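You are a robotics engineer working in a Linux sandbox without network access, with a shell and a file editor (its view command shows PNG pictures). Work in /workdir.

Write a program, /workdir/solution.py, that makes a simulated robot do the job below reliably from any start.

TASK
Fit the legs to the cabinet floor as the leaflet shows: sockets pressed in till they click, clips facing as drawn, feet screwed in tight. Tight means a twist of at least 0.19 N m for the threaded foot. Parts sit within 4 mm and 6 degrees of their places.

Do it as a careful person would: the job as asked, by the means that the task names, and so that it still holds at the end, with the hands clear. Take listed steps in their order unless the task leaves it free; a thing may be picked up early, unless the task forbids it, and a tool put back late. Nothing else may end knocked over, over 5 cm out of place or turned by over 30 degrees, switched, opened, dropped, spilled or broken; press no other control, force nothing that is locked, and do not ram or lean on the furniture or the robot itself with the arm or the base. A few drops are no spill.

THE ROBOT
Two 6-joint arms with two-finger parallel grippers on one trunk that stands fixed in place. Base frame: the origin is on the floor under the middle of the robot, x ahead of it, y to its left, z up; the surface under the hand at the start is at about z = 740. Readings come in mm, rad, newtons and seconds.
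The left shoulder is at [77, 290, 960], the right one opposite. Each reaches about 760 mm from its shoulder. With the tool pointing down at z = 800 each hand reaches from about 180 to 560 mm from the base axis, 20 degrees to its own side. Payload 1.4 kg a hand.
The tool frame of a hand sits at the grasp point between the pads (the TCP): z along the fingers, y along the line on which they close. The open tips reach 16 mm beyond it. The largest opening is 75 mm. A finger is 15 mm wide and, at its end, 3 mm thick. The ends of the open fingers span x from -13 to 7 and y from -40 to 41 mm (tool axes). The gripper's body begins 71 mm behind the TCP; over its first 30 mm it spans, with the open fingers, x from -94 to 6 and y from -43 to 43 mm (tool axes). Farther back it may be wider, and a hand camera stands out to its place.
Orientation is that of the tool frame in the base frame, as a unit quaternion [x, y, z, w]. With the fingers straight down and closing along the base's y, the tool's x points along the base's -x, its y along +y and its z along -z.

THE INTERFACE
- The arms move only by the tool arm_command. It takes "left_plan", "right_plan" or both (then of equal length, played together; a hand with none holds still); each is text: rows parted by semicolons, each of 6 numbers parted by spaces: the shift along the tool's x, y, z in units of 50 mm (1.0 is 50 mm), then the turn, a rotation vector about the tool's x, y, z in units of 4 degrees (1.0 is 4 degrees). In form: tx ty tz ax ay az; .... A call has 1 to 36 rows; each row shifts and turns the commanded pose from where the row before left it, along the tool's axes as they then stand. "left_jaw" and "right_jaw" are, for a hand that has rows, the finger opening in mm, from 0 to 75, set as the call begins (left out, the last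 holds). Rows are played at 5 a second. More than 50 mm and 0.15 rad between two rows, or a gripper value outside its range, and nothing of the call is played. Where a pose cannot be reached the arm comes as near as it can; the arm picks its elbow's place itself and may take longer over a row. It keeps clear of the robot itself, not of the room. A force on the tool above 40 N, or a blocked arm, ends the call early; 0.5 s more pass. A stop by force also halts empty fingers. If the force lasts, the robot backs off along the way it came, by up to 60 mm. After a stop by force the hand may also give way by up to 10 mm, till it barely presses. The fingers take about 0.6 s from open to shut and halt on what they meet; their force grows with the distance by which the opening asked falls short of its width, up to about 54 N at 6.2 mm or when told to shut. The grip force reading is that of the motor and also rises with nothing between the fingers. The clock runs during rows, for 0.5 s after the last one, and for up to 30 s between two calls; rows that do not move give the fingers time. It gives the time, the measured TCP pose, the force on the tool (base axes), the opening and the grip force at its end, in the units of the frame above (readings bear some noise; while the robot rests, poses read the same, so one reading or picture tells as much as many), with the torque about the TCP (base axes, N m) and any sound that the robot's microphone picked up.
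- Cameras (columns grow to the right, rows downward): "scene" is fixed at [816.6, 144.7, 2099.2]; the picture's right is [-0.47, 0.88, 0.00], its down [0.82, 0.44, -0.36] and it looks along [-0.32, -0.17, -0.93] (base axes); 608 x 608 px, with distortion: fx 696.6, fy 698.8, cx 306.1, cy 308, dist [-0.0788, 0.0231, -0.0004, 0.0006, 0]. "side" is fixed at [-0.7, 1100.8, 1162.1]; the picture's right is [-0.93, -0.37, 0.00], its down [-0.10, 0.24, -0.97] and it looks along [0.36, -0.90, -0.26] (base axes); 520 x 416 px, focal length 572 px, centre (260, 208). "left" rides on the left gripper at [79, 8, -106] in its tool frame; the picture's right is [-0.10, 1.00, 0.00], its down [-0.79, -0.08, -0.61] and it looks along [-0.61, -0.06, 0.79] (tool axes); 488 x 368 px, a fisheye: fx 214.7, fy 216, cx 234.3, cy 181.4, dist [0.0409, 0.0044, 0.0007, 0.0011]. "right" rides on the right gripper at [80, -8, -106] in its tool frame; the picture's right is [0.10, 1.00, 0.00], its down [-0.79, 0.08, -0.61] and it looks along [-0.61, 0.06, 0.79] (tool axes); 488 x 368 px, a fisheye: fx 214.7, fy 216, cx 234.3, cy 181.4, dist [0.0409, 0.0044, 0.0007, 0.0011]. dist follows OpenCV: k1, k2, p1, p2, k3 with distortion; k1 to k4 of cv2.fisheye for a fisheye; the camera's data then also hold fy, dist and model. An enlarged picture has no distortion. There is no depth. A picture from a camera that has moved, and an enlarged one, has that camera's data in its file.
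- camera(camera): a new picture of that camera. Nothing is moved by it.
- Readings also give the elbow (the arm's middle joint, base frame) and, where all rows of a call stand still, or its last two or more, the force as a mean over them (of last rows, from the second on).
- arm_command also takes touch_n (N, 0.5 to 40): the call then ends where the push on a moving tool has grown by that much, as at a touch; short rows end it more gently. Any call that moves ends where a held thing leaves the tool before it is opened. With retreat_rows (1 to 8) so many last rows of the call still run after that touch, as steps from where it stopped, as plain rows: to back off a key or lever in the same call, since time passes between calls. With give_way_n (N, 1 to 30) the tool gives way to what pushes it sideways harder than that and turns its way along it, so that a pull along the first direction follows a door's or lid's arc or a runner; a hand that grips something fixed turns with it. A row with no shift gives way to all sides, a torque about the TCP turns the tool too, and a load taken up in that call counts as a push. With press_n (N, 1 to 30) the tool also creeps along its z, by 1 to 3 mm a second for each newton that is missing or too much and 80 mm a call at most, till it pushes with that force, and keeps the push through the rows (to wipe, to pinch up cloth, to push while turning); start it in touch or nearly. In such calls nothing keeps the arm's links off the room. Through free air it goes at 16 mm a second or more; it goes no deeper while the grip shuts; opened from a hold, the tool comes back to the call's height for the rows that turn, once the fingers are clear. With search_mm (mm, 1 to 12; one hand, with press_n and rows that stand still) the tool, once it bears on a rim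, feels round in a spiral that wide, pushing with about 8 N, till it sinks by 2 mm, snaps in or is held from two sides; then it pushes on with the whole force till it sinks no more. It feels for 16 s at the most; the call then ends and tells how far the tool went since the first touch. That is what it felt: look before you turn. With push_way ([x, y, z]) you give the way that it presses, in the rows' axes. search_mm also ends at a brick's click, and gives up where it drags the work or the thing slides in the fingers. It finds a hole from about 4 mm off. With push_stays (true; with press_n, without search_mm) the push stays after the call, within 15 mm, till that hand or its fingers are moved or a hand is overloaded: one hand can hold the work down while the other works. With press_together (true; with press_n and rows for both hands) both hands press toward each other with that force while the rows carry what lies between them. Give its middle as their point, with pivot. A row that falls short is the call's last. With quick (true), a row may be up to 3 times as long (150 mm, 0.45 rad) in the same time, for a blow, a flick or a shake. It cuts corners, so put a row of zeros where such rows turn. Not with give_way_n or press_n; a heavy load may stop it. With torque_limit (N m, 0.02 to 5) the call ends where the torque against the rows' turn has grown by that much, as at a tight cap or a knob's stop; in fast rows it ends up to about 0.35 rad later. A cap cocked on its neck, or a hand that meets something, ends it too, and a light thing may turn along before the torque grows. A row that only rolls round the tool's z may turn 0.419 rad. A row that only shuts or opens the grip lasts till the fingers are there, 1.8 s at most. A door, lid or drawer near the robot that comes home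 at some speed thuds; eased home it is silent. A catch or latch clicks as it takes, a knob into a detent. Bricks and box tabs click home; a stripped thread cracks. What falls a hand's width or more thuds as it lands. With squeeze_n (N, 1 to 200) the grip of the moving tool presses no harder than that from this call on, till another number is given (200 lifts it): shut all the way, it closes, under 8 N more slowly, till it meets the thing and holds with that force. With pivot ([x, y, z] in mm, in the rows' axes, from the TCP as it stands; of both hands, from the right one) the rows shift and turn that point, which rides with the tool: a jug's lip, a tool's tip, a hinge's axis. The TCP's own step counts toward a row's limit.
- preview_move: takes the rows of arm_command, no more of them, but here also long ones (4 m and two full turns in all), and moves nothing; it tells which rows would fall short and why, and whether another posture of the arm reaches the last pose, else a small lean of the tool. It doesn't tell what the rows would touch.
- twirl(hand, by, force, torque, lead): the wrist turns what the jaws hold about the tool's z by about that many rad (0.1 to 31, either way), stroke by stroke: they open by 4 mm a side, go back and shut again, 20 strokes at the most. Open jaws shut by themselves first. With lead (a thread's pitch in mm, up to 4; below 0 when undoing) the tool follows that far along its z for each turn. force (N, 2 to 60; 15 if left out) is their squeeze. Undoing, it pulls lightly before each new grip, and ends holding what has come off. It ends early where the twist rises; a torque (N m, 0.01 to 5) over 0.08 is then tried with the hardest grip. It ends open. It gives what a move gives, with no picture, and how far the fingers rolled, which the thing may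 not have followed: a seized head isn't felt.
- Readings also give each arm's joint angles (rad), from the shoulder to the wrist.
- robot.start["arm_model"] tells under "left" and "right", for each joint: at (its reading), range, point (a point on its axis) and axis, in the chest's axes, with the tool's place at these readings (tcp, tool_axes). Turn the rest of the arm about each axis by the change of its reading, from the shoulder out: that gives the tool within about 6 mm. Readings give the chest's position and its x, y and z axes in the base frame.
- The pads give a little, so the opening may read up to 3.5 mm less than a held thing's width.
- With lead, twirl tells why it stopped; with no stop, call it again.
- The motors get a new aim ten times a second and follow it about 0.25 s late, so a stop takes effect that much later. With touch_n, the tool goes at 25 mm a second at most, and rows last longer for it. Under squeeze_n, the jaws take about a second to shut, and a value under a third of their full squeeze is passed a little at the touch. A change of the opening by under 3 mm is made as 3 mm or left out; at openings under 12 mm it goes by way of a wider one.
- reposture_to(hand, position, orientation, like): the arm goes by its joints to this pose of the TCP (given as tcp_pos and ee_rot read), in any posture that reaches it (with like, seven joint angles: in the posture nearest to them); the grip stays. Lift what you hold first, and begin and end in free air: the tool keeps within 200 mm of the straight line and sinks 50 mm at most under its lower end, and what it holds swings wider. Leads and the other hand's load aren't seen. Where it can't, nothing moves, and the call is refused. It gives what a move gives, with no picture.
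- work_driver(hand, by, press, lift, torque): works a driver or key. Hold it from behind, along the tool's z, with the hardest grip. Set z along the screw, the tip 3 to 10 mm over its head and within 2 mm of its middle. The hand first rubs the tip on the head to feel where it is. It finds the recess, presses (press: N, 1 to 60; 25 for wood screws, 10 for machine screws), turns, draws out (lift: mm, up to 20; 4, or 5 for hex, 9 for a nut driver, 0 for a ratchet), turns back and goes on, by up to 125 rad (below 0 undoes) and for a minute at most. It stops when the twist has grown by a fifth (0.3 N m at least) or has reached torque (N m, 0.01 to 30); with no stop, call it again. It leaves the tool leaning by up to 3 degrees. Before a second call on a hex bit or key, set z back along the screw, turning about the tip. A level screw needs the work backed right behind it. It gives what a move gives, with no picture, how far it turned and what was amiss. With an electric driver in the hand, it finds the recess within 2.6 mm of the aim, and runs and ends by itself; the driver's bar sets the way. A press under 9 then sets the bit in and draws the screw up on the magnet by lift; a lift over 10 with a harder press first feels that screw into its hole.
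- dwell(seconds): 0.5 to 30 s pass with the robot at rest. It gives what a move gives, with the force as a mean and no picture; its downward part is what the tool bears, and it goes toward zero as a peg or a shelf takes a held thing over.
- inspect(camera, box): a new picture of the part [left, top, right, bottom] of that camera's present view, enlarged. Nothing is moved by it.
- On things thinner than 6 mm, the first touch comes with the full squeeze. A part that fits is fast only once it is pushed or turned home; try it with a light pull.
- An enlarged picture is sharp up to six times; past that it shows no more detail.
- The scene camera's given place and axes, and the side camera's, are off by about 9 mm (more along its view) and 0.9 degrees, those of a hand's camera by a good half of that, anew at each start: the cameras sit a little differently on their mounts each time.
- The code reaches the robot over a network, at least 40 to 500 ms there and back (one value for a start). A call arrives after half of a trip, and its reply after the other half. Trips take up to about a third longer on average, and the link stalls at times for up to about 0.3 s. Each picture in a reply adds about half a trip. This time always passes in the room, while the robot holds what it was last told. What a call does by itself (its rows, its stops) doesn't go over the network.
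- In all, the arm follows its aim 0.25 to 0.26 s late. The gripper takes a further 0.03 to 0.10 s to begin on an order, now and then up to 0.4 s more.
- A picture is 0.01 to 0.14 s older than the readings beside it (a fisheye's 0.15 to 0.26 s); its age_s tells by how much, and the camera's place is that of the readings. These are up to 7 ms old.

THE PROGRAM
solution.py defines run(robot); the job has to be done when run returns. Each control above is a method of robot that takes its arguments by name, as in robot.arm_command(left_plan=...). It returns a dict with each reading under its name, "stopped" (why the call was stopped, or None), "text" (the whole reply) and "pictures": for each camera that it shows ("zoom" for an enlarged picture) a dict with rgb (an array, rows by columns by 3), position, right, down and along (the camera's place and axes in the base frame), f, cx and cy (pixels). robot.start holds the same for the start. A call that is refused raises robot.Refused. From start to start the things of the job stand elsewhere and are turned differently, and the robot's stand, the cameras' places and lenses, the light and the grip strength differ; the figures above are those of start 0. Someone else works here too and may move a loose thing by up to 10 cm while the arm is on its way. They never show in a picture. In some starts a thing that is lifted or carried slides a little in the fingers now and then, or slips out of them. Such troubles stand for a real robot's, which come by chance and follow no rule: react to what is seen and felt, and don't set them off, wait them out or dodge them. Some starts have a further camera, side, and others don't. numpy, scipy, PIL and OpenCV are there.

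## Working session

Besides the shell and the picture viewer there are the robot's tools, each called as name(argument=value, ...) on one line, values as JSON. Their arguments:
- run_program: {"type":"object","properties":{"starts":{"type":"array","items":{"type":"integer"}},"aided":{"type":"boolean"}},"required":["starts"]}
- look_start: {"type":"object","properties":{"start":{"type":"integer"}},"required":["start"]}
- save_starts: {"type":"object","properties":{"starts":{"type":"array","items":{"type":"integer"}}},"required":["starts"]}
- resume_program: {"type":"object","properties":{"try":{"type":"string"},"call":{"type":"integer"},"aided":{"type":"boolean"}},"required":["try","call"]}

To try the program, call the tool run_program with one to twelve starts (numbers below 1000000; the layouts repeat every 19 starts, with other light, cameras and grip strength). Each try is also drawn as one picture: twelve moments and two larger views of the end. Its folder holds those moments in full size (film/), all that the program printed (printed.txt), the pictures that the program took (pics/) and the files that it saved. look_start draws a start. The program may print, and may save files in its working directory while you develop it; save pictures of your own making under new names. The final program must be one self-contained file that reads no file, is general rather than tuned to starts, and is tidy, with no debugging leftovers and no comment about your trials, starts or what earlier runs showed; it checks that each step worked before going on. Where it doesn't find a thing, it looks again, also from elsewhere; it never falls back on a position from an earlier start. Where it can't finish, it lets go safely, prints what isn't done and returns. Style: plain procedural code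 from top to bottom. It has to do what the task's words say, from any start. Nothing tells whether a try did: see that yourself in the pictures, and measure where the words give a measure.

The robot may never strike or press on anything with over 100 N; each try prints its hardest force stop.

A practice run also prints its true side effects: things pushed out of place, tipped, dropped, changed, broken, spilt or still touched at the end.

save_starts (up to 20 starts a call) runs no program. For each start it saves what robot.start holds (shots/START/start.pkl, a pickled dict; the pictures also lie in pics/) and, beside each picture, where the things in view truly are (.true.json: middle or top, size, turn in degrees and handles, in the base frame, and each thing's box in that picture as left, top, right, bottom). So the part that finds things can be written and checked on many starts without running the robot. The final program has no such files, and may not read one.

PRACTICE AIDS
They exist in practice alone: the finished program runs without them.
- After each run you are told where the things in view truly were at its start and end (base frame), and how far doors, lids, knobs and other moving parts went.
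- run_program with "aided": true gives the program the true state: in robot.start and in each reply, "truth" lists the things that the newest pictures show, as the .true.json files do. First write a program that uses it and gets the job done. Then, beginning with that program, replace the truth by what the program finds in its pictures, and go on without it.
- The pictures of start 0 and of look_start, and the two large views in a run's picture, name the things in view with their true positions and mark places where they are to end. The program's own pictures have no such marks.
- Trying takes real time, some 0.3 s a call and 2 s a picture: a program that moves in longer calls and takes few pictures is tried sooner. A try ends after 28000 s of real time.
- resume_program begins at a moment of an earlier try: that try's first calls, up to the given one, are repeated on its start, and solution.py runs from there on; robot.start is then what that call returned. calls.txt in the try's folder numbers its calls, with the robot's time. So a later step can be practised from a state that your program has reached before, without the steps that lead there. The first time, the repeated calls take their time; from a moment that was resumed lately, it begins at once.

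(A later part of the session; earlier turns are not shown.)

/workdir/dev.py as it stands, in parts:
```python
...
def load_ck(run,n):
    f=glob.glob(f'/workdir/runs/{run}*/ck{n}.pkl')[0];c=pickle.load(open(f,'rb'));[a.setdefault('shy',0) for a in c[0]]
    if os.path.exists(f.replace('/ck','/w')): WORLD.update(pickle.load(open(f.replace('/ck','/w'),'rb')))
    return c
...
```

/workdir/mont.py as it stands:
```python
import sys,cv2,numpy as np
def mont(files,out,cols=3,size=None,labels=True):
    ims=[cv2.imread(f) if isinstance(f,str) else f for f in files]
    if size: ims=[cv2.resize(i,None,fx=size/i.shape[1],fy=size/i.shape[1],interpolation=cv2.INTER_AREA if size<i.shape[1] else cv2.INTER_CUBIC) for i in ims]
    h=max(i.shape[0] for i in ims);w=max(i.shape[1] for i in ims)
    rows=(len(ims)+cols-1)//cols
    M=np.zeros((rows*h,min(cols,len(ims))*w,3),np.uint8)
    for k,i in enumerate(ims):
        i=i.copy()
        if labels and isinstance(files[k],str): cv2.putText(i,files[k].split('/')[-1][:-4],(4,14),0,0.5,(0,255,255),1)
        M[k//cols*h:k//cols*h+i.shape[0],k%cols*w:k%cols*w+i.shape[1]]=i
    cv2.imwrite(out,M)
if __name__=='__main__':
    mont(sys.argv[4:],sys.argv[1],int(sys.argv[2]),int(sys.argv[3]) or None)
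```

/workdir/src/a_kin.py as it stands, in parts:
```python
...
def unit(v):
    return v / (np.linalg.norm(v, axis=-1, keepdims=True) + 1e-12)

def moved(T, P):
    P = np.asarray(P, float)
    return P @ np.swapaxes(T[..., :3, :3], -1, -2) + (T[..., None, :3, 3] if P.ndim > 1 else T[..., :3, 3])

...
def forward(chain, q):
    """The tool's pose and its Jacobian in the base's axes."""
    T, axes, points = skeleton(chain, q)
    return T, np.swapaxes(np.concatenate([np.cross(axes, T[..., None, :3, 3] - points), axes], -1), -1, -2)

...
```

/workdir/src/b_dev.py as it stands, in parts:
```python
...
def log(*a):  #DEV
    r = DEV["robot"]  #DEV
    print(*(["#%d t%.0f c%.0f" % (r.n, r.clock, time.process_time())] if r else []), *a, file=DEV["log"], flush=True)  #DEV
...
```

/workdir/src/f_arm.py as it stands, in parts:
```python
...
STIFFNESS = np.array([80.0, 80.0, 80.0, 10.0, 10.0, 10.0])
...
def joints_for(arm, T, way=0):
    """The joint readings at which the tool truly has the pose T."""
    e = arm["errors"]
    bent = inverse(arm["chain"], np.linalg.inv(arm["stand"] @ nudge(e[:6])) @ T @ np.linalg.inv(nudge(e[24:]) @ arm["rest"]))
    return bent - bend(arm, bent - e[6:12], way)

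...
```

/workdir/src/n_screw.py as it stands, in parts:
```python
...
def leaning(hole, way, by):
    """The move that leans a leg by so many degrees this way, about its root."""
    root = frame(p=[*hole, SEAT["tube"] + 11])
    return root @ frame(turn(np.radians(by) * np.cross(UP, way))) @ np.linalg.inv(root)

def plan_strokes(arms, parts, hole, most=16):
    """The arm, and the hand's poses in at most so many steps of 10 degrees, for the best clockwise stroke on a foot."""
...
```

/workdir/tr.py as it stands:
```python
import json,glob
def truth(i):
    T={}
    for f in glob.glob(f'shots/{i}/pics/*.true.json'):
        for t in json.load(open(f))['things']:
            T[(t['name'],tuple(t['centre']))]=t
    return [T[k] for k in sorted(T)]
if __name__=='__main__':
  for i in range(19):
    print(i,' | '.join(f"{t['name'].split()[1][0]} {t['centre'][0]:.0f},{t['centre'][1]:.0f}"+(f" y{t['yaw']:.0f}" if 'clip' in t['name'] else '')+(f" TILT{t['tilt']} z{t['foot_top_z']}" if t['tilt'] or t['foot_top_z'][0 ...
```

```bash
cd /workdir && touch runs/058.over; rm -f STOP; python3 an57.py 058; grep -c "REFUSED\|STOP in command" runs/058*/log.txt | tr '\n' ' '
```

```text
171 +1+1 p30 Fz 14 lat 4 down 1057 end 1079 P23 B:18 B:22 B:23 B:23 B:22 B:22 B:22
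171 +1-1 p20 Fz 17 lat 6 down 1060 end 1081 P34 B:20 B:20 B:21 B:22 B:21 B:21 B:21
171 -1+1 p0  Fz 17 lat 4 down 1058 end 1081 P36 0.29:13 0.42:22 0.32:22 0.35:22 0.41:22 0.28:22 0.27:23
171 -1-1 p0  Fz 18 lat 3 down 1059 end 1081 P36 0.31:13 0.31:13 0.35:15 0.35:16 0.32:16 0.38:22 0.27:22
173 +1+1 p20 Fz 16 lat 4 down 1057 end 1073 P23 :0 B:14 B:16 B:16:17 B:16 B:17 B:16
173 +1-1 p0  Fz 14 lat 5 down 1058 end 1074 P36 0.26:15 0.33:14 0.30:14 0.28:16 0.31:16 0.26:16 0.23:16
173 -1+1 p0  Fz 16 lat 3 down 1059 end 1080 P36 0.24:12 0.32:12 0.36:22 0.26:22 0.27:22 0.40:22 0.27:21
173 -1-1 p0  Fz 13 lat 2 down 1057 end 1074 P36 0.32:14 0.36:14 0.31:17 0.32:17 0.31:16 0.35:17 0.25:17
176 +1+1 p25 Fz 16 lat 4 down 1059 end 1074 P25 B:15 B:15 B:15 B:15 B:15 B:15 B:15
176 +1-1 p5  Fz 16 lat 5 down 1058 end 1074 P36 0.35:16 0.39:16 0.38:16 0.35:16 0.37:16 0.44:16 0.28:16
176 -1+1 p0  Fz 16 lat 3 down 1060 end 1082 P36 0.26:14 0.29:13 0.31:17 0.26:21 0.28:21 0.33:22 0.28:22
176 -1-1 p0  Fz 15 lat 4 down 1058 end 1081 P36 0.29:14 0.30:14 0.42:23 0.29:23 0.26:23 0.43:23 0.24:23
177 +1+1 p30 Fz 18 lat 2 down 1058 end 1079 P23 B:14 B:17 B:17 B:17 B:22 B:21 B:21
177 +1-1 p10 Fz 15 lat 1 down 1061 end 1072 P34 0.32:8 0.34:10 0.29:11 0.37:11 0.34:11 0.29:11 0.26:11
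177 -1+1 p0  Fz 16 lat 4 down 1058 end 1075 P36 0.28:13 0.32:14 0.32:16 0.27:18 0.36:17 0.33:17 0.25:17
177 -1-1 p0  Fz 14 lat 2 down 1058 end 1078 P36 0.33:17 0.36:18 0.30:18 0.30:18 0.34:20 0.37:20 0.19:20
178 +1+1 p35 Fz 14 lat 4 down 1055 end 1073 P19 B:17 B:17 B:17 B:17 B:17 B:18 B:18
178 +1-1 p30 Fz 17 lat 3 down 1057 end 1081 P23 B:18 B:17 B:18 B:23 B:24 B:24 B:24
178 -1+1 p0  Fz 16 lat 4 down 1057 end 1073 P36 0.31:13 0.26:14 0.27:14 0.25:16 0.34:16 0.32:16 0.23:16
178 -1-1 p0  Fz 17 lat 6 down 1060 end 1079 P36 0.34:12 0.27:13 0.40:15 0.27:15 0.30:15 0.34:19 0.21:19
179 +1+1 p10 Fz 12 lat 4 down 1033 end 1074 P36 B:13 0.23:36 0.33:37 B:41 0.26:42 0.35:42 0.21:41
179 +1-1 p0  Fz 15 lat 4 down 1058 end 1074 P36 0.30:13 0.41:16 0.28:16 0.37:17 0.37:16 0.29:16 0.26:16
179 -1+1 p0  Fz 15 lat 3 down 1056 end 1075 P36 0.31:14 0.28:16 0.38:17 0.36:19 0.26:19 0.35:18 0.25:19
179 -1-1 p0  Fz 14 lat 2 down 1056 end 1073 P36 0.38:14 0.35:17 0.40:17 0.34:17 0.41:16 0.37:17 0.31:17
180 +1+1 p25 Fz 16 lat 6 down 1059 end 1080 P27 B:16 B:22 B:22 B:22 B:22 B:22 B:21
181 +1+1 p20 Fz 18 lat 6 down 1057 end 1080 P32 B:19 0.34:23 B:23 0.37:22 B:23 B:22 B:23
181 +1-1 p0  Fz 14 lat 5 down 1056 end 1076 P36 0.24:14 0.29:15 0.33:14 0.25:20 0.29:20 0.29:20 0.19:20
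181 -1+1 p0  Fz 17 lat 4 down 1060 end 1081 P36 0.32:14 0.32:19 0.33:19 0.34:21 0.29:21 0.31:21 0.24:21
181 -1-1 p0  Fz 15 lat 3 down 1059 end 1076 P36 0.29:14 0.32:14 0.32:15 0.24:17 0.28:17 0.29:16 0.24:17
182 +1+1 p15 Fz 17 lat 3 down 1058 end 1073 P33 0.27:11 B:15 B:15 0.34:15 B:14 B:15 B:15
182 +1-1 p25 Fz 18 lat 4 down 1058 end 1076 P28 B:17 B:18 B:19 B:19 B:18 B:18 B:18
182 -1+1 p0  Fz 15 lat 4 down 1055 end 1079 P36 0.34:14 0.30:15 0.38:16 0.30:18 0.40:18 0.35:23 0.23:24
182 -1-1 p0  Fz 15 lat 5 down 1059 end 1081 P36 0.33:13 0.32:14 0.41:16 0.33:17 0.36:18 0.43:22 0.29:22
186 +1+1 p5  Fz 17 lat 4 down 1057 end 1079 P36 0.31:15 0.37:23 0.33:22 0.32:22 0.41:22 0.32:23 0.29:22
186 +1-1 p0  Fz 15 lat 4 down 1057 end 1073 P36 0.37:13 0.35:13 0.29:14 0.33:16 0.35:16 0.34:16 0.28:16
186 -1+1 p0  Fz 16 lat 4 down 1055 end 1078 P36 0.34:15 0.39:17 0.41:17 0.28:17 0.37:23 0.36:23 0.24:23
186 -1-1 p0  Fz 15 lat 4 down 1056 end 1080 P36 0.25:14 0.32:14 0.35:18 0.34:18 0.35:18 0.40:24 0.27:24
runs/058_start171/log.txt:0 runs/058_start173/log.txt:0 runs/058_start176/log.txt:0 runs/058_start177/log.txt:1 runs/058_start178/log.txt:0 runs/058_start179/log.txt:0 runs/058_start180/log.txt:0 runs/058_start181/log.txt:0 runs/058_start182/log.txt:0 runs/058_start186/log.txt:0 
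```

```bash
cd /workdir && grep -n "HEARD" runs/058*/log.txt | cut -c1-120; grep -B26 -m1 "SETBACK" runs/058_start180/log.txt | cut -c1-175
```

```text
runs/058_start180/log.txt:733:#717 t1255 c44 HEARD ['heard: pop']
#673 t1138 c44 turn 0.10 r [  88.9 -152.   868.1] F [-3.3, 0.5, 9.6] Q [0.16, -0.24, 0.15] w 52.8  
#674 t1138 c44    LEG turn t(2 1 z773 t4 y-102) f(6 2 z855 t4 y-16)
#675 t1138 c44 relieved r [  89.7 -152.1  873.2] F [4.2, 1.8, -1.1] Q [0.08, -0.13, -0.03] w 52.8  
#679 t1156 c44 turn 0.03 r [  89.5 -150.9  860.7] F [-4.8, 0.7, 6.7] Q [0.19, -0.34, 0.1] w 52.0  
#680 t1156 c44    LEG turn t(3 1 z773 t5 y-111) f(7 4 z853 t5 y-174)
#681 t1157 c44 relieved r [  90.4 -151.   866. ] F [4.1, 1.7, -4.0] Q [0.15, -0.3, -0.01] w 52.0  
#685 t1175 c44 turn 0.10 r [  88.5 -152.1  863.3] F [-3.0, 1.2, 9.1] Q [0.13, -0.27, 0.15] w 52.8  
#686 t1175 c44    LEG turn t(3 1 z773 t5 y-123) f(7 3 z853 t5 y26)
#687 t1176 c44 relieved r [  89.1 -152.4  867.9] F [2.0, 1.7, -2.8] Q [0.1, -0.23, 0.05] w 52.8  
#691 t1194 c44 turn 0.02 r [  89.2 -152.8  860.9] F [-4.3, 1.3, 7.1] Q [0.17, -0.32, 0.08] w 52.8  
#692 t1194 c44    LEG turn t(3 1 z773 t5 y-133) f(7 3 z850 t5 y-133)
#693 t1195 c44 relieved r [  90.2 -153.   865.7] F [4.3, 2.0, -3.7] Q [0.09, -0.26, -0.05] w 52.8  
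#697 t1212 c44 turn 0.06 r [  88.8 -152.1  862.8] F [-3.3, 0.6, 9.6] Q [0.15, -0.3, 0.12] w 53.6  
#698 t1212 c44    LEG turn t(3 1 z773 t5 y-144) f(7 2 z848 t5 y67)
#699 t1213 c44 relieved r [  89.3 -152.2  867.7] F [1.2, 0.6, -4.4] Q [0.13, -0.28, 0.07] w 53.6  
#703 t1231 c44 turn 0.05 r [  90.1 -152.   859.6] F [-0.1, 0.2, 9.0] Q [0.23, -0.43, 0.13] w 53.6  
#704 t1231 c44    LEG turn t(4 1 z773 t6 y-152) f(8 3 z846 t6 y-93)
#705 t1232 c44 relieved r [  90.6 -151.9  864.3] F [1.4, 1.4, -4.6] Q [0.19, -0.43, -0.02] w 53.6  
#709 t1245 c44 turn 0.14 r [  76.  -158.6  862. ] F [-3.5, -1.6, 11.8] Q [0.18, 0.02, 0.17] w 53.6  
#710 t1245 c44    LEG turn t(-2 1 z773 t3 y-173) f(-3 3 z848 t3 y-131)
#711 t1246 c44 relieved r [  78.  -158.6  868.2] F [-3.3, 0.2, -3.3] Q [0.02, -0.03, 0.05] w 53.6  
#716 t1254 c44 STOP stopped in row 4 (right hand): the arm was blocked; the commanded pose is now the measured one []
#716 t1254 c44 lean r [ 148.4 -155.1  911.1] F [3.0, 0.6, 5.8] Q [-0.1, -0.34, 0.0] w 54.0 ): the arm was blocked; the commanded pose is now the measured one 
#717 t1255 c44 HEARD ['heard: pop']
#717 t1255 c44 relieved r [ 162.4 -155.7  924.3] F [-12.0, -2.6, 0.0] Q [0.06, -0.79, 0.06] w 54.4  ['heard: pop']
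#719 t1256 c44    LEG twisted t(21 -3 z777 t27 y-168)
#721 t1259 c44 SETBACK a foot isn't rightly between the fingers 
```

```bash
cd /workdir && grep -A18 "strokes (85.0, -160" runs/058_start180/log.txt | head -19 | cut -c1-150; grep -B3 -A16 "MOVE ('socket', (85.0, -160" runs/058_start180/log.txt | grep -v truth | cut -c1-130 | head -3;  grep -A45 "MOVE ('socket', (85.0, -160" runs/058_start180/log.txt | grep "push\|eased\|seated\|relieved\|touch" | cut -c1-150 | head -12
```

```text
#658 t1090 c44 strokes (85.0, -160.0) right 17 pitch 10
#662 t1104 c44   look 326/329 (-1.2 0.2 0.7 | -0.0 0.1 -0.3) (-0.7 0.2 0.4 | -0.0 0.1 -0.2)
#663 t1106 c44   settle 0.9 [-3. -0.  5.  4.  3. -1.]
#664 t1109 c44 down -1.4 r [  83.7 -159.2  886.6] F [1.17, -0.11, 2.01] Q [-0.06, 0.03, -0.04] w 75.2  
#667 t1119 c44 turn 0.10 r [  86.4 -156.3  879.8] F [1.4, 0.8, 17.1] Q [0.03, -0.08, 0.12] w 53.6  
#668 t1119 c44    LEG turn t(0 1 z773 t2 y-90) f(2 1 z858 t2 y144)
#669 t1120 c44 relieved r [  87.7 -156.3  884.7] F [5.8, 1.5, 2.7] Q [0.02, 0.0, 0.05] w 53.6  
#673 t1138 c44 turn 0.10 r [  88.9 -152.   868.1] F [-3.3, 0.5, 9.6] Q [0.16, -0.24, 0.15] w 52.8  
#674 t1138 c44    LEG turn t(2 1 z773 t4 y-102) f(6 2 z855 t4 y-16)
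#675 t1138 c44 relieved r [  89.7 -152.1  873.2] F [4.2, 1.8, -1.1] Q [0.08, -0.13, -0.03] w 52.8  
#679 t1156 c44 turn 0.03 r [  89.5 -150.9  860.7] F [-4.8, 0.7, 6.7] Q [0.19, -0.34, 0.1] w 52.0  
#680 t1156 c44    LEG turn t(3 1 z773 t5 y-111) f(7 4 z853 t5 y-174)
#681 t1157 c44 relieved r [  90.4 -151.   866. ] F [4.1, 1.7, -4.0] Q [0.15, -0.3, -0.01] w 52.0  
#685 t1175 c44 turn 0.10 r [  88.5 -152.1  863.3] F [-3.0, 1.2, 9.1] Q [0.13, -0.27, 0.15] w 52.8  
#686 t1175 c44    LEG turn t(3 1 z773 t5 y-123) f(7 3 z853 t5 y26)
#687 t1176 c44 relieved r [  89.1 -152.4  867.9] F [2.0, 1.7, -2.8] Q [0.1, -0.23, 0.05] w 52.8  
#691 t1194 c44 turn 0.02 r [  89.2 -152.8  860.9] F [-4.3, 1.3, 7.1] Q [0.17, -0.32, 0.08] w 52.8  
#692 t1194 c44    LEG turn t(3 1 z773 t5 y-133) f(7 3 z850 t5 y-133)
#693 t1195 c44 relieved r [  90.2 -153.   865.7] F [4.3, 2.0, -3.7] Q [0.09, -0.26, -0.05] w 52.8  
#82 t133 c20 CHECKPOINT 82 done 1
#83 t133 c21   floor (-0.0 -0.0 0.0 | 0.0 0.0 0.0) 234 234 [0.09 0.11]
#83 t133 c21   plan 5.4
#106 t177 c21 touch 8.1 r [  85.  -161.3  801.5] F [1.72, 1.08, 4.32] Q [0.04, 0.11, 0.1] w 40.8  
#108 t177 c22    truth touch socket [  85. -160.  788.] est-truth [ 0.2 -0.1 -0.2] tilt 1/0.3 yaw 73.0 [767.0, 809.0]
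#109 t179 c22 push 16 r [  83.8 -159.1  792.7] F [1.98, 1.01, 18.38] Q [0.08, 0.19, 0.07] w 40.8  
#110 t180 c22 push 28 r [  81.6 -159.4  784.1] F [1.9, 1.24, 27.46] Q [-0.05, 0.46, -0.02] w 40.8  ['heard: snap']
#111 t181 c22 relieved r [  83.9 -161.   793.4] F [-6.4, -0.5, -0.7] Q [-0.09, -0.29, -0.02] w 40.8  
#111 t181 c22 eased r [  83.9 -161.   793.4] F [-6.4, -0.5, -0.7] Q [-0.09, -0.29, -0.02] w 40.8  
#112 t181 c22    truth seated socket [  85. -160.  780.] est-truth [-0.5  0.7 -0.4] tilt 0/0.3 yaw 73.0 [759.0, 800.0]
#113 t182 c22 relieved r [  83.8 -160.5  793.9] F [-6.5, -2.0, -1.2] Q [0.02, -0.16, 0.04] w 40.8  
```

```bash
cd /workdir && cat > an61.py <<'E'
import re,sys,glob,numpy as np
# run-down: per leg, range of hand z, offset, tube tilt
for f in sorted(sum([glob.glob('runs/%s*/log.txt'%a) for a in sys.argv[1:]],[])):
    cur=None;out=[]
    for l in open(f):
        m=re.search(r'strokes \((.*), (.*)\) (\w)\w+ (\d+) pitch (\d+)',l)
        if m: cur=dict(h=np.array([float(m[1]),float(m[2])]),n=m[4],p=m[5],z=[],o=[],t=[],Q=[]);out.append(cur)
        m=re.search(r' turn \S+ \w \[(.*?)\] F \[(.*?)\] Q \[(.*?)\]',l)
        if m and cur:
            p=np.array(m[1].split(),float);cur['z'].append(p[2]);cur['o'].append(np.linalg.norm(p[:2]-cur['h']));cur['Q'].append(np.hypot(*np.array(m[3].split(','),float)[:2]))
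        m=re.search(r'LEG turn .*t\(\S+ \S+ z\d+ t(\d+)',l)
        if m and cur: cur['t'].append(int(m[1]))
    print(f[5:8],f[14:17],' | '.join('%+d%+d n%s p%s z%.0f-%.0f o%.0f t%d'%(*np.sign(c['h']),c['n'],c['p'],min(c['z']),max(c['z']),max(c['o']),max(c['t'] or [0])) for c in out if c['z']))
E
python3 an61.py 054 058
```

```text
054 134 +1+1 n17 p5 z879-881 o3 t1 | +1-1 n17 p5 z886-888 o2 t1 | -1-1 n17 p0 z884-889 o8 t4 | -1+1 n17 p0 z882-884 o2 t1
054 136 +1+1 n17 p5 z881-884 o2 t1 | +1-1 n17 p0 z880-883 o3 t2 | -1-1 n17 p0 z882-884 o3 t2 | -1+1 n17 p0 z883-885 o3 t1
054 137 +1+1 n17 p5 z882-884 o3 t1 | +1-1 n13 p20 z882-884 o2 t1 | -1+1 n17 p0 z884-886 o3 t1 | -1-1 n17 p0 z884-886 o4 t1
054 140 
054 145 +1+1 n7 p30 z876-887 o7 t1 | +1-1 n12 p30 z880-882 o5 t3 | -1+1 n17 p0 z884-887 o4 t2 | -1-1 n17 p0 z882-884 o4 t2
054 146 +1-1 n14 p20 z874-879 o6 t2 | -1+1 n17 p0 z883-886 o2 t1 | +1+1 n8 p35 z880-884 o5 t2 | +1+1 n8 p35 z877-883 o5 t2 | +1+1 n9 p35 z880-883 o3 t1 | -1-1 n17 p0 z882-884 o6 t1
054 147 +1-1 n17 p0 z883-886 o2 t1 | +1+1 n17 p5 z880-883 o6 t3 | -1+1 n17 p0 z881-884 o6 t2 | -1-1 n17 p0 z885-887 o3 t2
054 149 +1+1 n12 p30 z876-881 o4 t2 | +1-1 n7 p30 z881-886 o6 t1 | +1-1 n7 p30 z877-885 o8 t1 | -1+1 n17 p0 z882-885 o4 t1 | -1-1 n17 p0 z883-886 o4 t2
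054 150 +1-1 n17 p0 z879-882 o2 t1 | -1+1 n17 p0 z883-886 o2 t2 | -1-1 n17 p0 z883-885 o6 t3 | +1+1 n17 p10 z882-885 o4 t2
054 151 +1+1 n17 p0 z881-882 o8 t2 | +1-1 n17 p0 z882-886 o2 t1 | -1-1 n17 p0 z885-888 o3 t1 | -1+1 n17 p0 z883-885 o5 t1
058 171 +1+1 n12 p30 z881-883 o3 t2 | +1-1 n14 p20 z881-886 o4 t1 | -1+1 n17 p0 z884-888 o5 t2 | -1-1 n17 p0 z884-887 o2 t1
058 173 +1-1 n17 p0 z878-883 o2 t1 | -1+1 n17 p0 z882-884 o3 t1 | -1-1 n17 p0 z883-885 o2 t1 | +1+1 n13 p20 z876-884 o4 t2 | +1+1 n13 p20 z881-884 o3 t1
058 176 +1+1 n14 p25 z879-883 o3 t1 | +1-1 n17 p5 z882-884 o2 t1 | -1+1 n17 p0 z883-886 o3 t1 | -1-1 n17 p0 z884-886 o2 t1
058 177 +1-1 n17 p10 z866-878 o8 t5 | +1+1 n11 p30 z880-883 o3 t1 | -1+1 n17 p0 z884-887 o3 t1 | -1-1 n17 p0 z883-885 o2 t1
058 178 +1-1 n9 p30 z884-888 o4 t1 | -1+1 n17 p0 z885-886 o4 t2 | +1+1 n11 p35 z878-880 o3 t1 | -1-1 n17 p0 z883-886 o2 t1
058 179 +1+1 n17 p10 z881-884 o6 t3 | +1-1 n17 p0 z883-886 o2 t1 | -1-1 n17 p0 z884-885 o3 t1 | -1+1 n17 p0 z883-884 o2 t1
058 180 +1+1 n14 p25 z878-883 o4 t2 | +1-1 n17 p10 z860-880 o10 t6
058 181 +1-1 n17 p0 z881-882 o5 t1 | +1+1 n13 p20 z884-885 o3 t1 | -1+1 n17 p0 z883-887 o4 t1 | -1-1 n17 p0 z882-885 o3 t1
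058 182 +1-1 n13 p25 z882-885 o2 t1 | +1+1 n16 p15 z882-883 o3 t1 | -1-1 n17 p0 z882-886 o3 t2 | -1+1 n17 p0 z884-886 o4 t2
058 186 +1-1 n17 p0 z880-883 o2 t1 | -1-1 n17 p0 z884-885 o2 t1 | +1+1 n17 p5 z882-883 o3 t2 | -1+1 n17 p0 z884-886 o2 t1
```

```bash
cd /workdir && sed -n 41,60p dev.py | cut -c1-200; grep CHECKPOINT runs/058_start180/log.txt | tail -12 | head -5; grep -n "def inverse" -A32 src/a_kin.py; grep -n "def leeway" -A8 src/*.py
```

```text
    return w
def load_ck(run,n):
    f=glob.glob(f'/workdir/runs/{run}*/ck{n}.pkl')[0];c=pickle.load(open(f,'rb'));[a.setdefault('shy',0) for a in c[0]]
    if os.path.exists(f.replace('/ck','/w')): WORLD.update(pickle.load(open(f.replace('/ck','/w'),'rb')))
    return c
def draw_parts(v,parts,k=1,gamma=0.8):
    v=dict(v);v.pop('fit',0);im=draw_fit(v,k,gamma)
    for p in parts:
        P=outline([moved(p['T'],V) for V in SHAPES[p['kind']]],v['T'][:3,3],0,2)[0]
        P=P[(P-v['T'][:3,3])@v['T'][:3,2]>0]
        for x,y in np.round((project(v,P)+0.5)*k-0.5).astype(int):
            if 0<=x<im.shape[1] and 0<=y<im.shape[0]: im[y,x]=(0,255,0)
    return im
def tile(ims,cols,out='/workdir/v/m.png'):
    h,w=max(i.shape[0] for i in ims),max(i.shape[1] for i in ims);rows=-(-len(ims)//cols)
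    M=np.zeros((rows*h,cols*w,3),np.uint8)
    for k,i in enumerate(ims): M[k//cols*h:k//cols*h+i.shape[0],k%cols*w:k%cols*w+i.shape[1]]=i
    cv2.imwrite(out,M)
#460 t728 c37 CHECKPOINT 460 done 13
#488 t770 c39 CHECKPOINT 488 done 14
#515 t811 c41 CHECKPOINT 515 done 15
#543 t857 c42 CHECKPOINT 543 done 16
#657 t1090 c43 CHECKPOINT 657 done 17
93:def inverse(chain, goal):
94-    """Joint angles for one pose or many, with the small skews of the true axes worked in."""
95-    q = solve_joints(chain, goal)
96-    better = solve_joints(chain, goal @ np.linalg.inv(skeleton(chain, q)[0]) @ goal)
97-    return np.where(np.abs(better - q).max(-1, keepdims=True) < 0.05, better, q)
98-
99-def leeway(chain, q):
100-    """How far the tightest joint is from its stop, or the arm from full stretch or fold; below 0 is out of reach."""
101-    stops = np.minimum(q - chain["range"][:, 0], chain["range"][:, 1] - q).min(-1)
102-    return np.minimum.reduce([stops, (q[..., 2] - 0.45) / 2, 3.3 + q[..., 1] - q[..., 2]])
src/a_kin.py:99:def leeway(chain, q):
src/a_kin.py-100-    """How far the tightest joint is from its stop, or the arm from full stretch or fold; below 0 is out of reach."""
src/a_kin.py-101-    stops = np.minimum(q - chain["range"][:, 0], chain["range"][:, 1] - q).min(-1)
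src/a_kin.py-102-    return np.minimum.reduce([stops, (q[..., 2] - 0.45) / 2, 3.3 + q[..., 1] - q[..., 2]])
```

```bash
cd /workdir && cat > an62.py <<'E'
from dev import *
import re
def show_leg(run,n,hole,hand,full=False):
    arms,parts,_,_=load_ck(run,n);arm=arms[hand=='right']
    _,poses=plan_strokes([arm],parts,hole);Q=joints_for(arm,poses)
    p4=plan_strokes([arm],parts,hole,4)[1];Q4=joints_for(arm,p4)
    out=unit(np.r_[hole-moved(arm["stand"],arm["chain"]["point"][0])[:2],0])
    QL=joints_for(arm,leaning(hole,out,5.3)@p4)
    J=forward(arm['chain'],QL)[1];aims=QL+np.r_[0,0,-0.024,0,0,0]@J/STIFFNESS
    print(run[-3:],hole,'run q3 %.2f-%.2f'%(Q[:,2].min(),Q[:,2].max()),'tight pitch %.0f q3 %.2f-%.2f lean q3 %.2f-%.2f aim q3 %.2f'%(np.degrees(np.arccos(min(1,-p4[0][2,2]))),Q4[:,2].min(),Q4[:,2].max(),QL[:,2].min(),QL[:,2].max(),aims[:,2].min()))
    if full: print(Q[::2]);print(Q4);print(QL);print(aims)
for f in sorted(glob.glob('runs/058*/log.txt')):
    run=f.split('/')[1];ck=None
    for l in open(f):
        m=re.search(r'CHECKPOINT (\d+)',l)
        if m: ck=m[1]
        m=re.search(r'strokes \((85.0), (.*)\) (\w+)',l)
        if m and (run,m[2]) not in globals().setdefault('done',set()):
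            done.add((run,m[2]));show_leg(run,ck,(85.0,float(m[2])),m[3],run[-3:]=='180' and float(m[2])<0)
E
python3 an62.py
```

```text
171 (85.0, 160.0) run q3 0.92-1.30 tight pitch 25 q3 1.08-1.13 lean q3 0.72-0.79 aim q3 0.81
171 (85.0, -160.0) run q3 1.07-1.27 tight pitch 15 q3 1.08-1.10 lean q3 0.73-0.75 aim q3 0.80
173 (85.0, -160.0) run q3 1.16-1.41 tight pitch 0 q3 1.16-1.18 lean q3 0.88-0.91 aim q3 0.94
173 (85.0, 160.0) run q3 0.92-1.15 tight pitch 15 q3 0.91-0.95 lean q3 0.24-0.38 aim q3 0.32
176 (85.0, 160.0) run q3 0.91-1.30 tight pitch 20 q3 1.07-1.12 lean q3 0.71-0.79 aim q3 0.79
176 (85.0, -160.0) run q3 1.22-1.36 tight pitch 0 q3 1.18-1.39 lean q3 0.91-1.17 aim q3 0.97
177 (85.0, -160.0) run q3 1.09-1.09 tight pitch 5 q3 1.04-1.17 lean q3 0.68-0.87 aim q3 0.74
177 (85.0, 160.0) run q3 0.97-1.27 tight pitch 25 q3 1.03-1.09 lean q3 0.61-0.73 aim q3 0.69
178 (85.0, -160.0) run q3 0.95-1.16 tight pitch 30 q3 1.11-1.16 lean q3 0.74-0.83 aim q3 0.83
178 (85.0, 160.0) run q3 0.92-1.30 tight pitch 30 q3 1.07-1.12 lean q3 0.68-0.78 aim q3 0.78
179 (85.0, 160.0) run q3 1.18-1.19 tight pitch 10 q3 1.18-1.18 lean q3 0.88-0.89 aim q3 0.95
179 (85.0, -160.0) run q3 1.47-1.69 tight pitch 0 q3 1.47-1.49 lean q3 1.28-1.30 aim q3 1.33
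180 (85.0, 160.0) run q3 0.93-1.29 tight pitch 20 q3 1.08-1.11 lean q3 0.71-0.77 aim q3 0.79
180 (85.0, -160.0) run q3 1.09-1.11 tight pitch 5 q3 0.91-1.01 lean q3 0.34-0.62 aim q3 0.40
[[ 0.22  0.75  1.11  1.17  1.39 -1.43]
 [ 0.21  0.76  1.11  1.11  1.41 -1.08]
 [ 0.21  0.76  1.11  1.07  1.45 -0.73]
 [ 0.2   0.76  1.1   1.05  1.51 -0.4 ]
 [ 0.19  0.77  1.1   1.04  1.56 -0.06]
 [ 0.18  0.77  1.09  1.06  1.62  0.27]
 [ 0.17  0.77  1.09  1.09  1.67  0.61]
 [ 0.16  0.77  1.09  1.13  1.71  0.95]
 [ 0.16  0.77  1.09  1.19  1.73  1.3 ]]
[[ 0.24  0.82  1.01  1.2   1.49 -1.06]
 [ 0.23  0.83  0.98  1.2   1.5  -0.89]
 [ 0.23  0.85  0.95  1.2   1.51 -0.72]
 [ 0.22  0.86  0.93  1.21  1.52 -0.55]
 [ 0.21  0.87  0.91  1.21  1.53 -0.39]]
[[ 0.24  1.03  0.62  1.46  1.48 -1.06]
 [ 0.23  1.07  0.56  1.48  1.49 -0.89]
 [ 0.22  1.1   0.49  1.51  1.5  -0.72]
 [ 0.21  1.14  0.42  1.53  1.51 -0.56]
 [ 0.21  1.18  0.34  1.57  1.53 -0.39]]
[[ 0.24  1.17  0.69  1.43  1.42 -1.06]
 [ 0.23  1.2   0.63  1.44  1.44 -0.89]
 [ 0.22  1.24  0.56  1.45  1.46 -0.73]
 [ 0.21  1.28  0.49  1.47  1.48 -0.56]
 [ 0.21  1.32  0.4   1.5   1.5  -0.4 ]]
181 (85.0, -160.0) run q3 1.24-1.48 tight pitch 0 q3 1.24-1.26 lean q3 0.98-1.02 aim q3 1.04
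181 (85.0, 160.0) run q3 0.98-1.19 tight pitch 15 q3 0.97-0.99 lean q3 0.48-0.52 aim q3 0.54
182 (85.0, -160.0) run q3 0.96-1.27 tight pitch 20 q3 1.06-1.09 lean q3 0.68-0.72 aim q3 0.76
182 (85.0, 160.0) run q3 1.02-1.17 tight pitch 10 q3 0.97-0.98 lean q3 0.50-0.52 aim q3 0.57
186 (85.0, -160.0) run q3 1.38-1.62 tight pitch 0 q3 1.38-1.41 lean q3 1.17-1.20 aim q3 1.22
186 (85.0, 160.0) run q3 1.25-1.41 tight pitch 0 q3 1.16-1.35 lean q3 0.88-1.12 aim q3 0.94
```

```bash
cd /workdir && awk '/strokes \(85.0, -160/{p=1} p&&/LEG|tight |lean|foot \[/{print} /LEG tight/{if(p)exit}' runs/058_start186/log.txt | cut -c1-130 | tail -24; grep "SETBACK\|MOVE ('socket\|found socket" runs/058_start186/log.txt | cut -c1-160 | head -40
```

```text
#984 t2101 c434    LEG turn t(1 1 z773 t1 y-169) f(1 1 z848 t1 y-136)
#990 t2111 c434 lean r [  92.9 -156.8  884.1] F [-6.0, -1.1, 22.3] Q [0.22, -0.31, 0.03] w 54.4  
#991 t2113 c434  tight 0 0.4 36 0.37 r [  91.  -156.4  882.3] F [1.6, 0.8, 28.8] Q [0.2, -0.07, 0.35] w 54.4  
#994 t2115 c434    LEG twisted t(0 0 z774 t0 y165) f(0 0 z849 t0 y-175)
#997 t2121 c434 lean r [  81.1 -152.8  882.9] F [2.2, -0.6, 20.6] Q [0.23, 0.12, 0.03] w 54.8  
#998 t2124 c434  tight 90 0.3 36 0.35 r [  78.8 -152.8  881. ] F [-0.2, 0.2, 29.5] Q [0.21, 0.04, 0.35] w 54.8  
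#1001 t2126 c434    LEG twisted t(0 0 z774 t0 y125) f(0 0 z849 t0 y145)
#1004 t2132 c434 lean r [  89.2 -167.8  886.5] F [-4.3, 2.2, 23.4] Q [-0.19, -0.19, 0.0] w 55.2  
#1005 t2134 c434  tight -90 0.9 36 0.29 r [  86.5 -170.5  884.3] F [1.2, 1.6, 30.6] Q [-0.16, -0.02, 0.3] w 55.2  
#1008 t2136 c434    LEG twisted t(0 0 z774 t0 y87) f(0 0 z849 t0 y106)
#1011 t2142 c434 lean r [  94.8 -158.1  882.9] F [-6.6, -1.2, 23.0] Q [0.15, -0.33, 0.05] w 54.4  
#1012 t2144 c434  tight 0 0.7 36 0.33 r [  91.8 -157.5  881.6] F [-0.9, 1.0, 28.3] Q [0.14, -0.14, 0.32] w 54.4  
#1015 t2147 c434    LEG twisted t(0 0 z774 t0 y50) f(1 0 z849 t0 y67)
#1018 t2154 c434 lean r [  80.6 -152.4  883. ] F [2.8, -0.4, 21.9] Q [0.22, 0.11, 0.07] w 54.4  
#1019 t2156 c434  tight 90 0.5 36 0.35 r [  79.  -151.9  881.1] F [0.7, -0.5, 28.8] Q [0.22, 0.01, 0.35] w 54.4  
#1022 t2158 c434    LEG twisted t(0 0 z774 t0 y11) f(0 0 z849 t0 y28)
#1025 t2164 c434 lean r [  89.3 -167.5  886. ] F [-5.1, 2.0, 22.5] Q [-0.16, -0.21, -0.05] w 55.2  
#1026 t2166 c434  tight -90 1.1 36 0.34 r [  86.6 -170.6  884. ] F [0.9, 2.3, 30.0] Q [-0.18, 0.03, 0.35] w 54.8  
#1029 t2168 c434    LEG twisted t(0 0 z774 t0 y-28) f(0 0 z849 t0 y-11)
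#1032 t2174 c434 lean r [  84.  -161.2  883.2] F [3.1, -0.5, 19.5] Q [-0.11, -0.13, 0.02] w 54.8  
#1033 t2176 c434  tight 0 0.0 36 0.28 r [  81.6 -162.5  880.6] F [0.7, 1.3, 29.6] Q [-0.08, -0.04, 0.28] w 54.8  
#1036 t2178 c434    LEG twisted t(1 -1 z774 t0 y-67) f(1 -1 z849 t0 y-50)
#1038 t2181 c435   foot [-0.19 -0.18  0.84] 0 80 116
#1039 t2181 c435    LEG tight t(1 -1 z774 t0 y-67) f(1 -1 z849 t0 y-50)
#44 t66 c19  found socket (0, 0) [ -35. -272.  772.] 0.93 [('socket', (0, 0), 0.82, 0.93), ('foot', (0, 180), 0.8, 0.63)]
#44 t66 c19  found socket (0, 0) [-120. -272.  772.] 0.91 [('socket', (0, 0), 0.81, 0.91), ('foot', (0, 180), 0.79, 0.72)]
#44 t66 c19  found socket (0, 0) [-35. 272. 773.] 0.27 [('socket', (0, 0), 0.15, 0.27)]
#72 t140 c43  found socket (0, 0) [ -35. -272.  772.] 0.95 [('socket', (0, 0), 0.86, 0.95), ('foot', (0, 180), 0.83, 0.67)]
#72 t140 c43  found socket (0, 0) [-120. -272.  772.] 0.93 [('socket', (0, 0), 0.83, 0.93), ('foot', (0, 180), 0.81, 0.74)]
#72 t140 c43  found socket (0, 45) [-163.  309.  779.] 0.27 [('socket', (0, 45), 0.37, 0.27), ('foot', (0, 180), 0.39, 0.24)]
#73 t140 c43 MOVE ('socket', (85.0, 160.0), 0, 0) right [ -35. -272.  772.] pitch 20 w 41 
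#105 t211 c44 MOVE ('socket', (85.0, -160.0), 0, 0) right [-120. -272.  772.] pitch 0 w 41 
#109 t219 c45 SETBACK a socket is no longer where it was 
#141 t273 c68  found socket (0, 0) [ -38. -251.  772.] 0.90 [('socket', (0, 0), 0.78, 0.9), ('foot', (0, 180), 0.77, 0.69)]
#141 t273 c68  found socket (0, 45) [-37. 267. 779.] 0.30 [('socket', (0, 45), 0.33, 0.3), ('foot', (0, 62), 0.46, 0.21)]
#169 t354 c103  found socket (0, 0) [ -38. -251.  772.] 0.92 [('socket', (0, 0), 0.81, 0.92), ('foot', (0, 180), 0.8, 0.7)]
#169 t354 c103  found socket (0, 106) [-149.  300.  777.] 0.23 [('socket', (0, 106), 0.37, 0.23), ('foot', (0, 180), 0.42, 0.22)]
#170 t354 c104 MOVE ('socket', (85.0, -160.0), 0, 0) right [ -38. -251.  772.] pitch 0 w 41 
#203 t431 c124 SETBACK no hand can get at a socket 
#235 t506 c142  found socket (0, 45) [-37. 267. 779.] 0.27 [('socket', (0, 45), 0.41, 0.27), ('foot', (0, 62), 0.5, 0.22)]
#263 t582 c183  found socket (0, 45) [-150.  303.  779.] 0.27 [('socket', (0, 45), 0.48, 0.27), ('socket', (0, 106), 0.46, 0.26)]
#263 t582 c183  found socket (0, 45) [  9. 334. 779.] 0.23 [('socket', (0, 45), 0.41, 0.23), ('socket', (0, 180), 0.41, 0.23)]
#264 t582 c184 MOVE ('socket', (-85.0, 160.0), 0, 0) left [  9. 334. 779.] pitch 21 w 41 
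#274 t634 c184 SETBACK a socket isn't rightly between the fingers 
#334 t770 c254  found socket (0, 0) [-147.  297.  772.] 0.28 [('socket', (0, 0), 0.43, 0.28), ('socket', (0, 106), 0.47, 0.25)]
#334 t770 c254  found socket (0, 45) [-48. 267. 779.] 0.25 [('socket', (0, 45), 0.44, 0.25), ('foot', (0, 62), 0.55, 0.23)]
#335 t770 c254 MOVE ('socket', (-85.0, 160.0), 0, 0) left [-48. 267. 779.] pitch 15 w 41 
#339 t808 c255 SETBACK a socket isn't seen where it was 
#371 t862 c285  found socket (0, 106) [121. 378. 777.] 0.31 [('socket', (0, 106), 0.49, 0.31), ('foot', (0, 62), 0.46, 0.29)]
#371 t862 c285  found socket (0, 0) [ 26. 337. 773.] 0.29 [('socket', (0, 0), 0.38, 0.29), ('socket', (0, 45), 0.42, 0.28)]
#399 t952 c336  found socket (0, 0) [ 26. 337. 772.] 0.35 [('socket', (0, 0), 0.51, 0.35), ('foot', (0, 62), 0.53, 0.34)]
#400 t952 c336 MOVE ('socket', (-85.0, 160.0), 0, 0) left [ 26. 337. 772.] pitch 0 w 41 
#411 t1000 c337 SETBACK a socket isn't rightly between the fingers 
#443 t1053 c362  found socket (0, 0) [-35. 272. 773.] 0.67 [('socket', (0, 0), 0.57, 0.67), ('foot', (0, 180), 0.57, 0.46)]
#443 t1053 c362  found socket (0, 0) [-123.  307.  773.] 0.50 [('socket', (0, 0), 0.56, 0.5), ('foot', (0, 180), 0.53, 0.37)]
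#471 t1136 c399  found socket (0, 0) [-123.  307.  773.] 0.62 [('socket', (0, 0), 0.64, 0.62), ('foot', (0, 180), 0.6, 0.44)]
#471 t1136 c399  found socket (0, 0) [-35. 272. 773.] 0.61 [('socket', (0, 0), 0.66, 0.61), ('foot', (0, 180), 0.62, 0.4)]
#472 t1136 c399 MOVE ('socket', (-85.0, 160.0), 0, 0) left [-35. 272. 773.] pitch 0 w 41 
#507 t1217 c401 MOVE ('socket', (-85.0, -160.0), 0, 0) right [-123.  307.  773.] pitch 20 w 41 
```

```bash
cd /workdir && grep "LEG end" runs/058_start186/log.txt | cut -c1-150; awk '/CHECKPOINT/{exit} {print}' runs/058_start186/log.txt | grep -v "truth" | cut -c1-130 | sed -n '3,14p;24,44p'; ls runs/058_start186/views | sort -n | head -32 | tr '\n' ' '
```

```text
#1742 t3671 c475    LEG end c(0 12 z800 t0 y-178) t(0 0 z774 t0 y-172) f(0 0 z849 t0 y-78)
#1743 t3671 c475    LEG end t(0 1 z774 t1 y-70) f(0 2 z849 t1 y-53)
#1744 t3671 c475    LEG end c(1 13 z800 t0 y178) c(-11 -1 z814 t0 y-88) t(1 0 z774 t0 y-91) f(1 0 z849 t0 y23)
#1745 t3671 c475    LEG end c(-12 0 z800 t0 y-94) t(1 0 z774 t0 y-50) f(1 0 z849 t0 y-51)
#7 t10 c1   floor (-0.0 -0.0 0.0 | 0.0 0.0 0.0) 388 388 [0.06 0.06]
#12 t17 c1   look 171/376 (1.4 17.3 2.1 | -7.6 0.9 -5.7) (1.4 17.3 2.1 | -7.5 0.9 -5.7)
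#14 t19 c1   look 162/311 (3.9 15.3 -2.4 | 1.4 0.4 -0.5) (3.2 13.4 -2.2 | 1.3 0.5 -0.4)
#15 t19 c2   seat (2.4 -4.4 5.7 | 0.0 0.0 -0.0) 227 264
#18 t22 c2   look 358/390 (7.5 11.4 -6.5 | 6.7 -2.5 1.1) (1.0 2.7 -1.6 | 1.7 -0.6 0.3)
#20 t26 c2   look 75/224 (2.0 1.0 5.4 | 0.8 0.5 1.0) (-0.0 0.0 0.0 | -0.0 -0.0 -0.0)
#22 t29 c2   look 74/391 (2.4 0.2 -6.1 | 0.6 -0.2 -0.1) (-0.0 0.0 0.0 | -0.0 -0.0 -0.0)
#24 t32 c2   look 67/392 (4.2 0.3 -6.8 | 1.4 0.4 1.4) (-0.0 0.0 0.0 | -0.0 0.0 0.0)
#26 t35 c2   look 42/228 (8.0 0.5 -2.8 | -0.2 0.7 -0.6) (0.0 0.0 0.0 | 0.0 -0.0 -0.0)
#29 t44 c2   look 357/405 (-24.8 38.3 -2.5 | 0.9 -1.8 -0.5) (-24.8 38.3 -2.5 | 0.9 -1.8 -0.5)
#31 t46 c2   look 234/304 (1.5 0.1 -0.4 | 0.2 -0.0 -0.1) (1.4 0.0 -0.4 | 0.1 -0.0 -0.1)
#32 t46 c3   seat (5.5 1.1 5.0 | -0.1 0.1 0.1) 224 262
#44 t66 c19  found clip (0, 0) [-128. -360.  759.] 0.76 [('clip', (0, 0), 0.76, 0.76), ('clip', (0, 90), 0.47, 0.2)]
#44 t66 c19  found foot (0, 0) [ 120. -345.  774.] 0.75 [('foot', (0, 0), 0.59, 0.75), ('socket', (0, 180), 0.53, 0.46)]
#44 t66 c19  found tube (0, 0) [  43. -262.  804.] 0.73 [('tube', (0, 0), 0.59, 0.73), ('socket', (0, 106), 0.54, 0.25)]
#44 t66 c19  found tube (0, 0) [ 109. -262.  804.] 0.69 [('tube', (0, 0), 0.49, 0.69), ('socket', (0, 106), 0.45, 0.3)]
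#44 t66 c19  found clip (0, 90) [-170.  416.  780.] 0.39 [('clip', (0, 90), 0.27, 0.39), ('clip', (90, 0), 0.13, 0.35)]
#44 t66 c19  found socket (0, 0) [-35. 272. 773.] 0.27 [('socket', (0, 0), 0.15, 0.27)]
#47 t89 c19   look 99/263 (-2.8 -0.6 3.9 | 0.9 -1.7 2.6) (0.0 0.0 0.0 | -0.0 -0.0 0.0)
#49 t92 c19   look 58/375 (-3.6 3.0 -3.1 | -0.0 -1.2 0.2) (0.0 0.0 0.0 | -0.0 0.0 -0.0)
#51 t96 c19   look 83/220 (0.2 1.6 0.1 | -0.2 -0.1 1.4) (-0.0 -0.0 0.0 | -0.0 0.0 -0.0)
#53 t100 c19   look 54/329 (-0.3 7.6 -3.7 | 0.0 -0.9 -0.4) (0.0 0.0 0.0 | -0.0 -0.0 -0.0)
#55 t103 c19   look 27/167 (-0.7 0.2 -0.4 | 0.0 -0.2 -0.5) (0.0 -0.0 0.0 | 0.0 0.0 -0.0)
#57 t106 c19   look 60/474 (-3.8 -4.7 0.2 | -0.5 -0.1 -1.4) (0.0 0.0 0.0 | -0.0 -0.0 0.0)
#61 t118 c19   look 245/317 (0.0 1.5 0.4 | 0.3 -0.1 -0.2) (-0.2 0.8 0.2 | 0.1 -0.0 -0.2)
#63 t121 c19   look 361/394 (0.4 -0.3 -1.0 | -0.2 0.0 0.0) (0.2 -0.3 -0.8 | -0.1 0.0 0.1)
#65 t124 c19   look 205/218 (0.3 0.1 0.2 | -0.3 0.0 -0.2) (0.2 0.3 0.1 | -0.2 0.0 -0.1)
#67 t129 c19   look 259/330 (-0.1 -1.1 -0.2 | 0.1 -0.1 0.2) (-0.2 -1.0 -0.2 | 0.1 -0.1 0.1)
#69 t132 c19   look 140/165 (0.2 -1.0 0.2 | -0.1 0.0 -0.1) (0.1 -0.3 0.1 | 0.0 0.0 -0.1)
#71 t135 c19   look 407/451 (1.6 -0.7 -0.4 | 0.1 -0.1 0.2) (1.0 -0.6 -0.2 | 0.1 -0.1 0.1)
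#72 t140 c43  found socket (0, 0) [ -35. -272.  772.] 0.95 [('socket', (0, 0), 0.86, 0.95), ('foot', (0, 180), 0.83, 0.67)]
#72 t140 c43  found clip (0, 0) [ -45. -361.  759.] 0.88 [('clip', (0, 0), 0.85, 0.88), ('clip', (90, 0), 0.4, 0.2)]
#72 t140 c43  found socket (0, 0) [-120. -272.  772.] 0.93 [('socket', (0, 0), 0.83, 0.93), ('foot', (0, 180), 0.81, 0.74)]
6.pkl 7.pkl 8.pkl 9.pkl 10.pkl 12.pkl 14.pkl 15.pkl 18.pkl 20.pkl 22.pkl 24.pkl 26.pkl 29.pkl 31.pkl 32.pkl 35.pkl 37.pkl 39.pkl 41.pkl 43.pkl 47.pkl 49.pkl 51.pkl 53.pkl 55.pkl 57.pkl 61.pkl 63.pkl 65.pkl 67.pkl 69.pkl 
```

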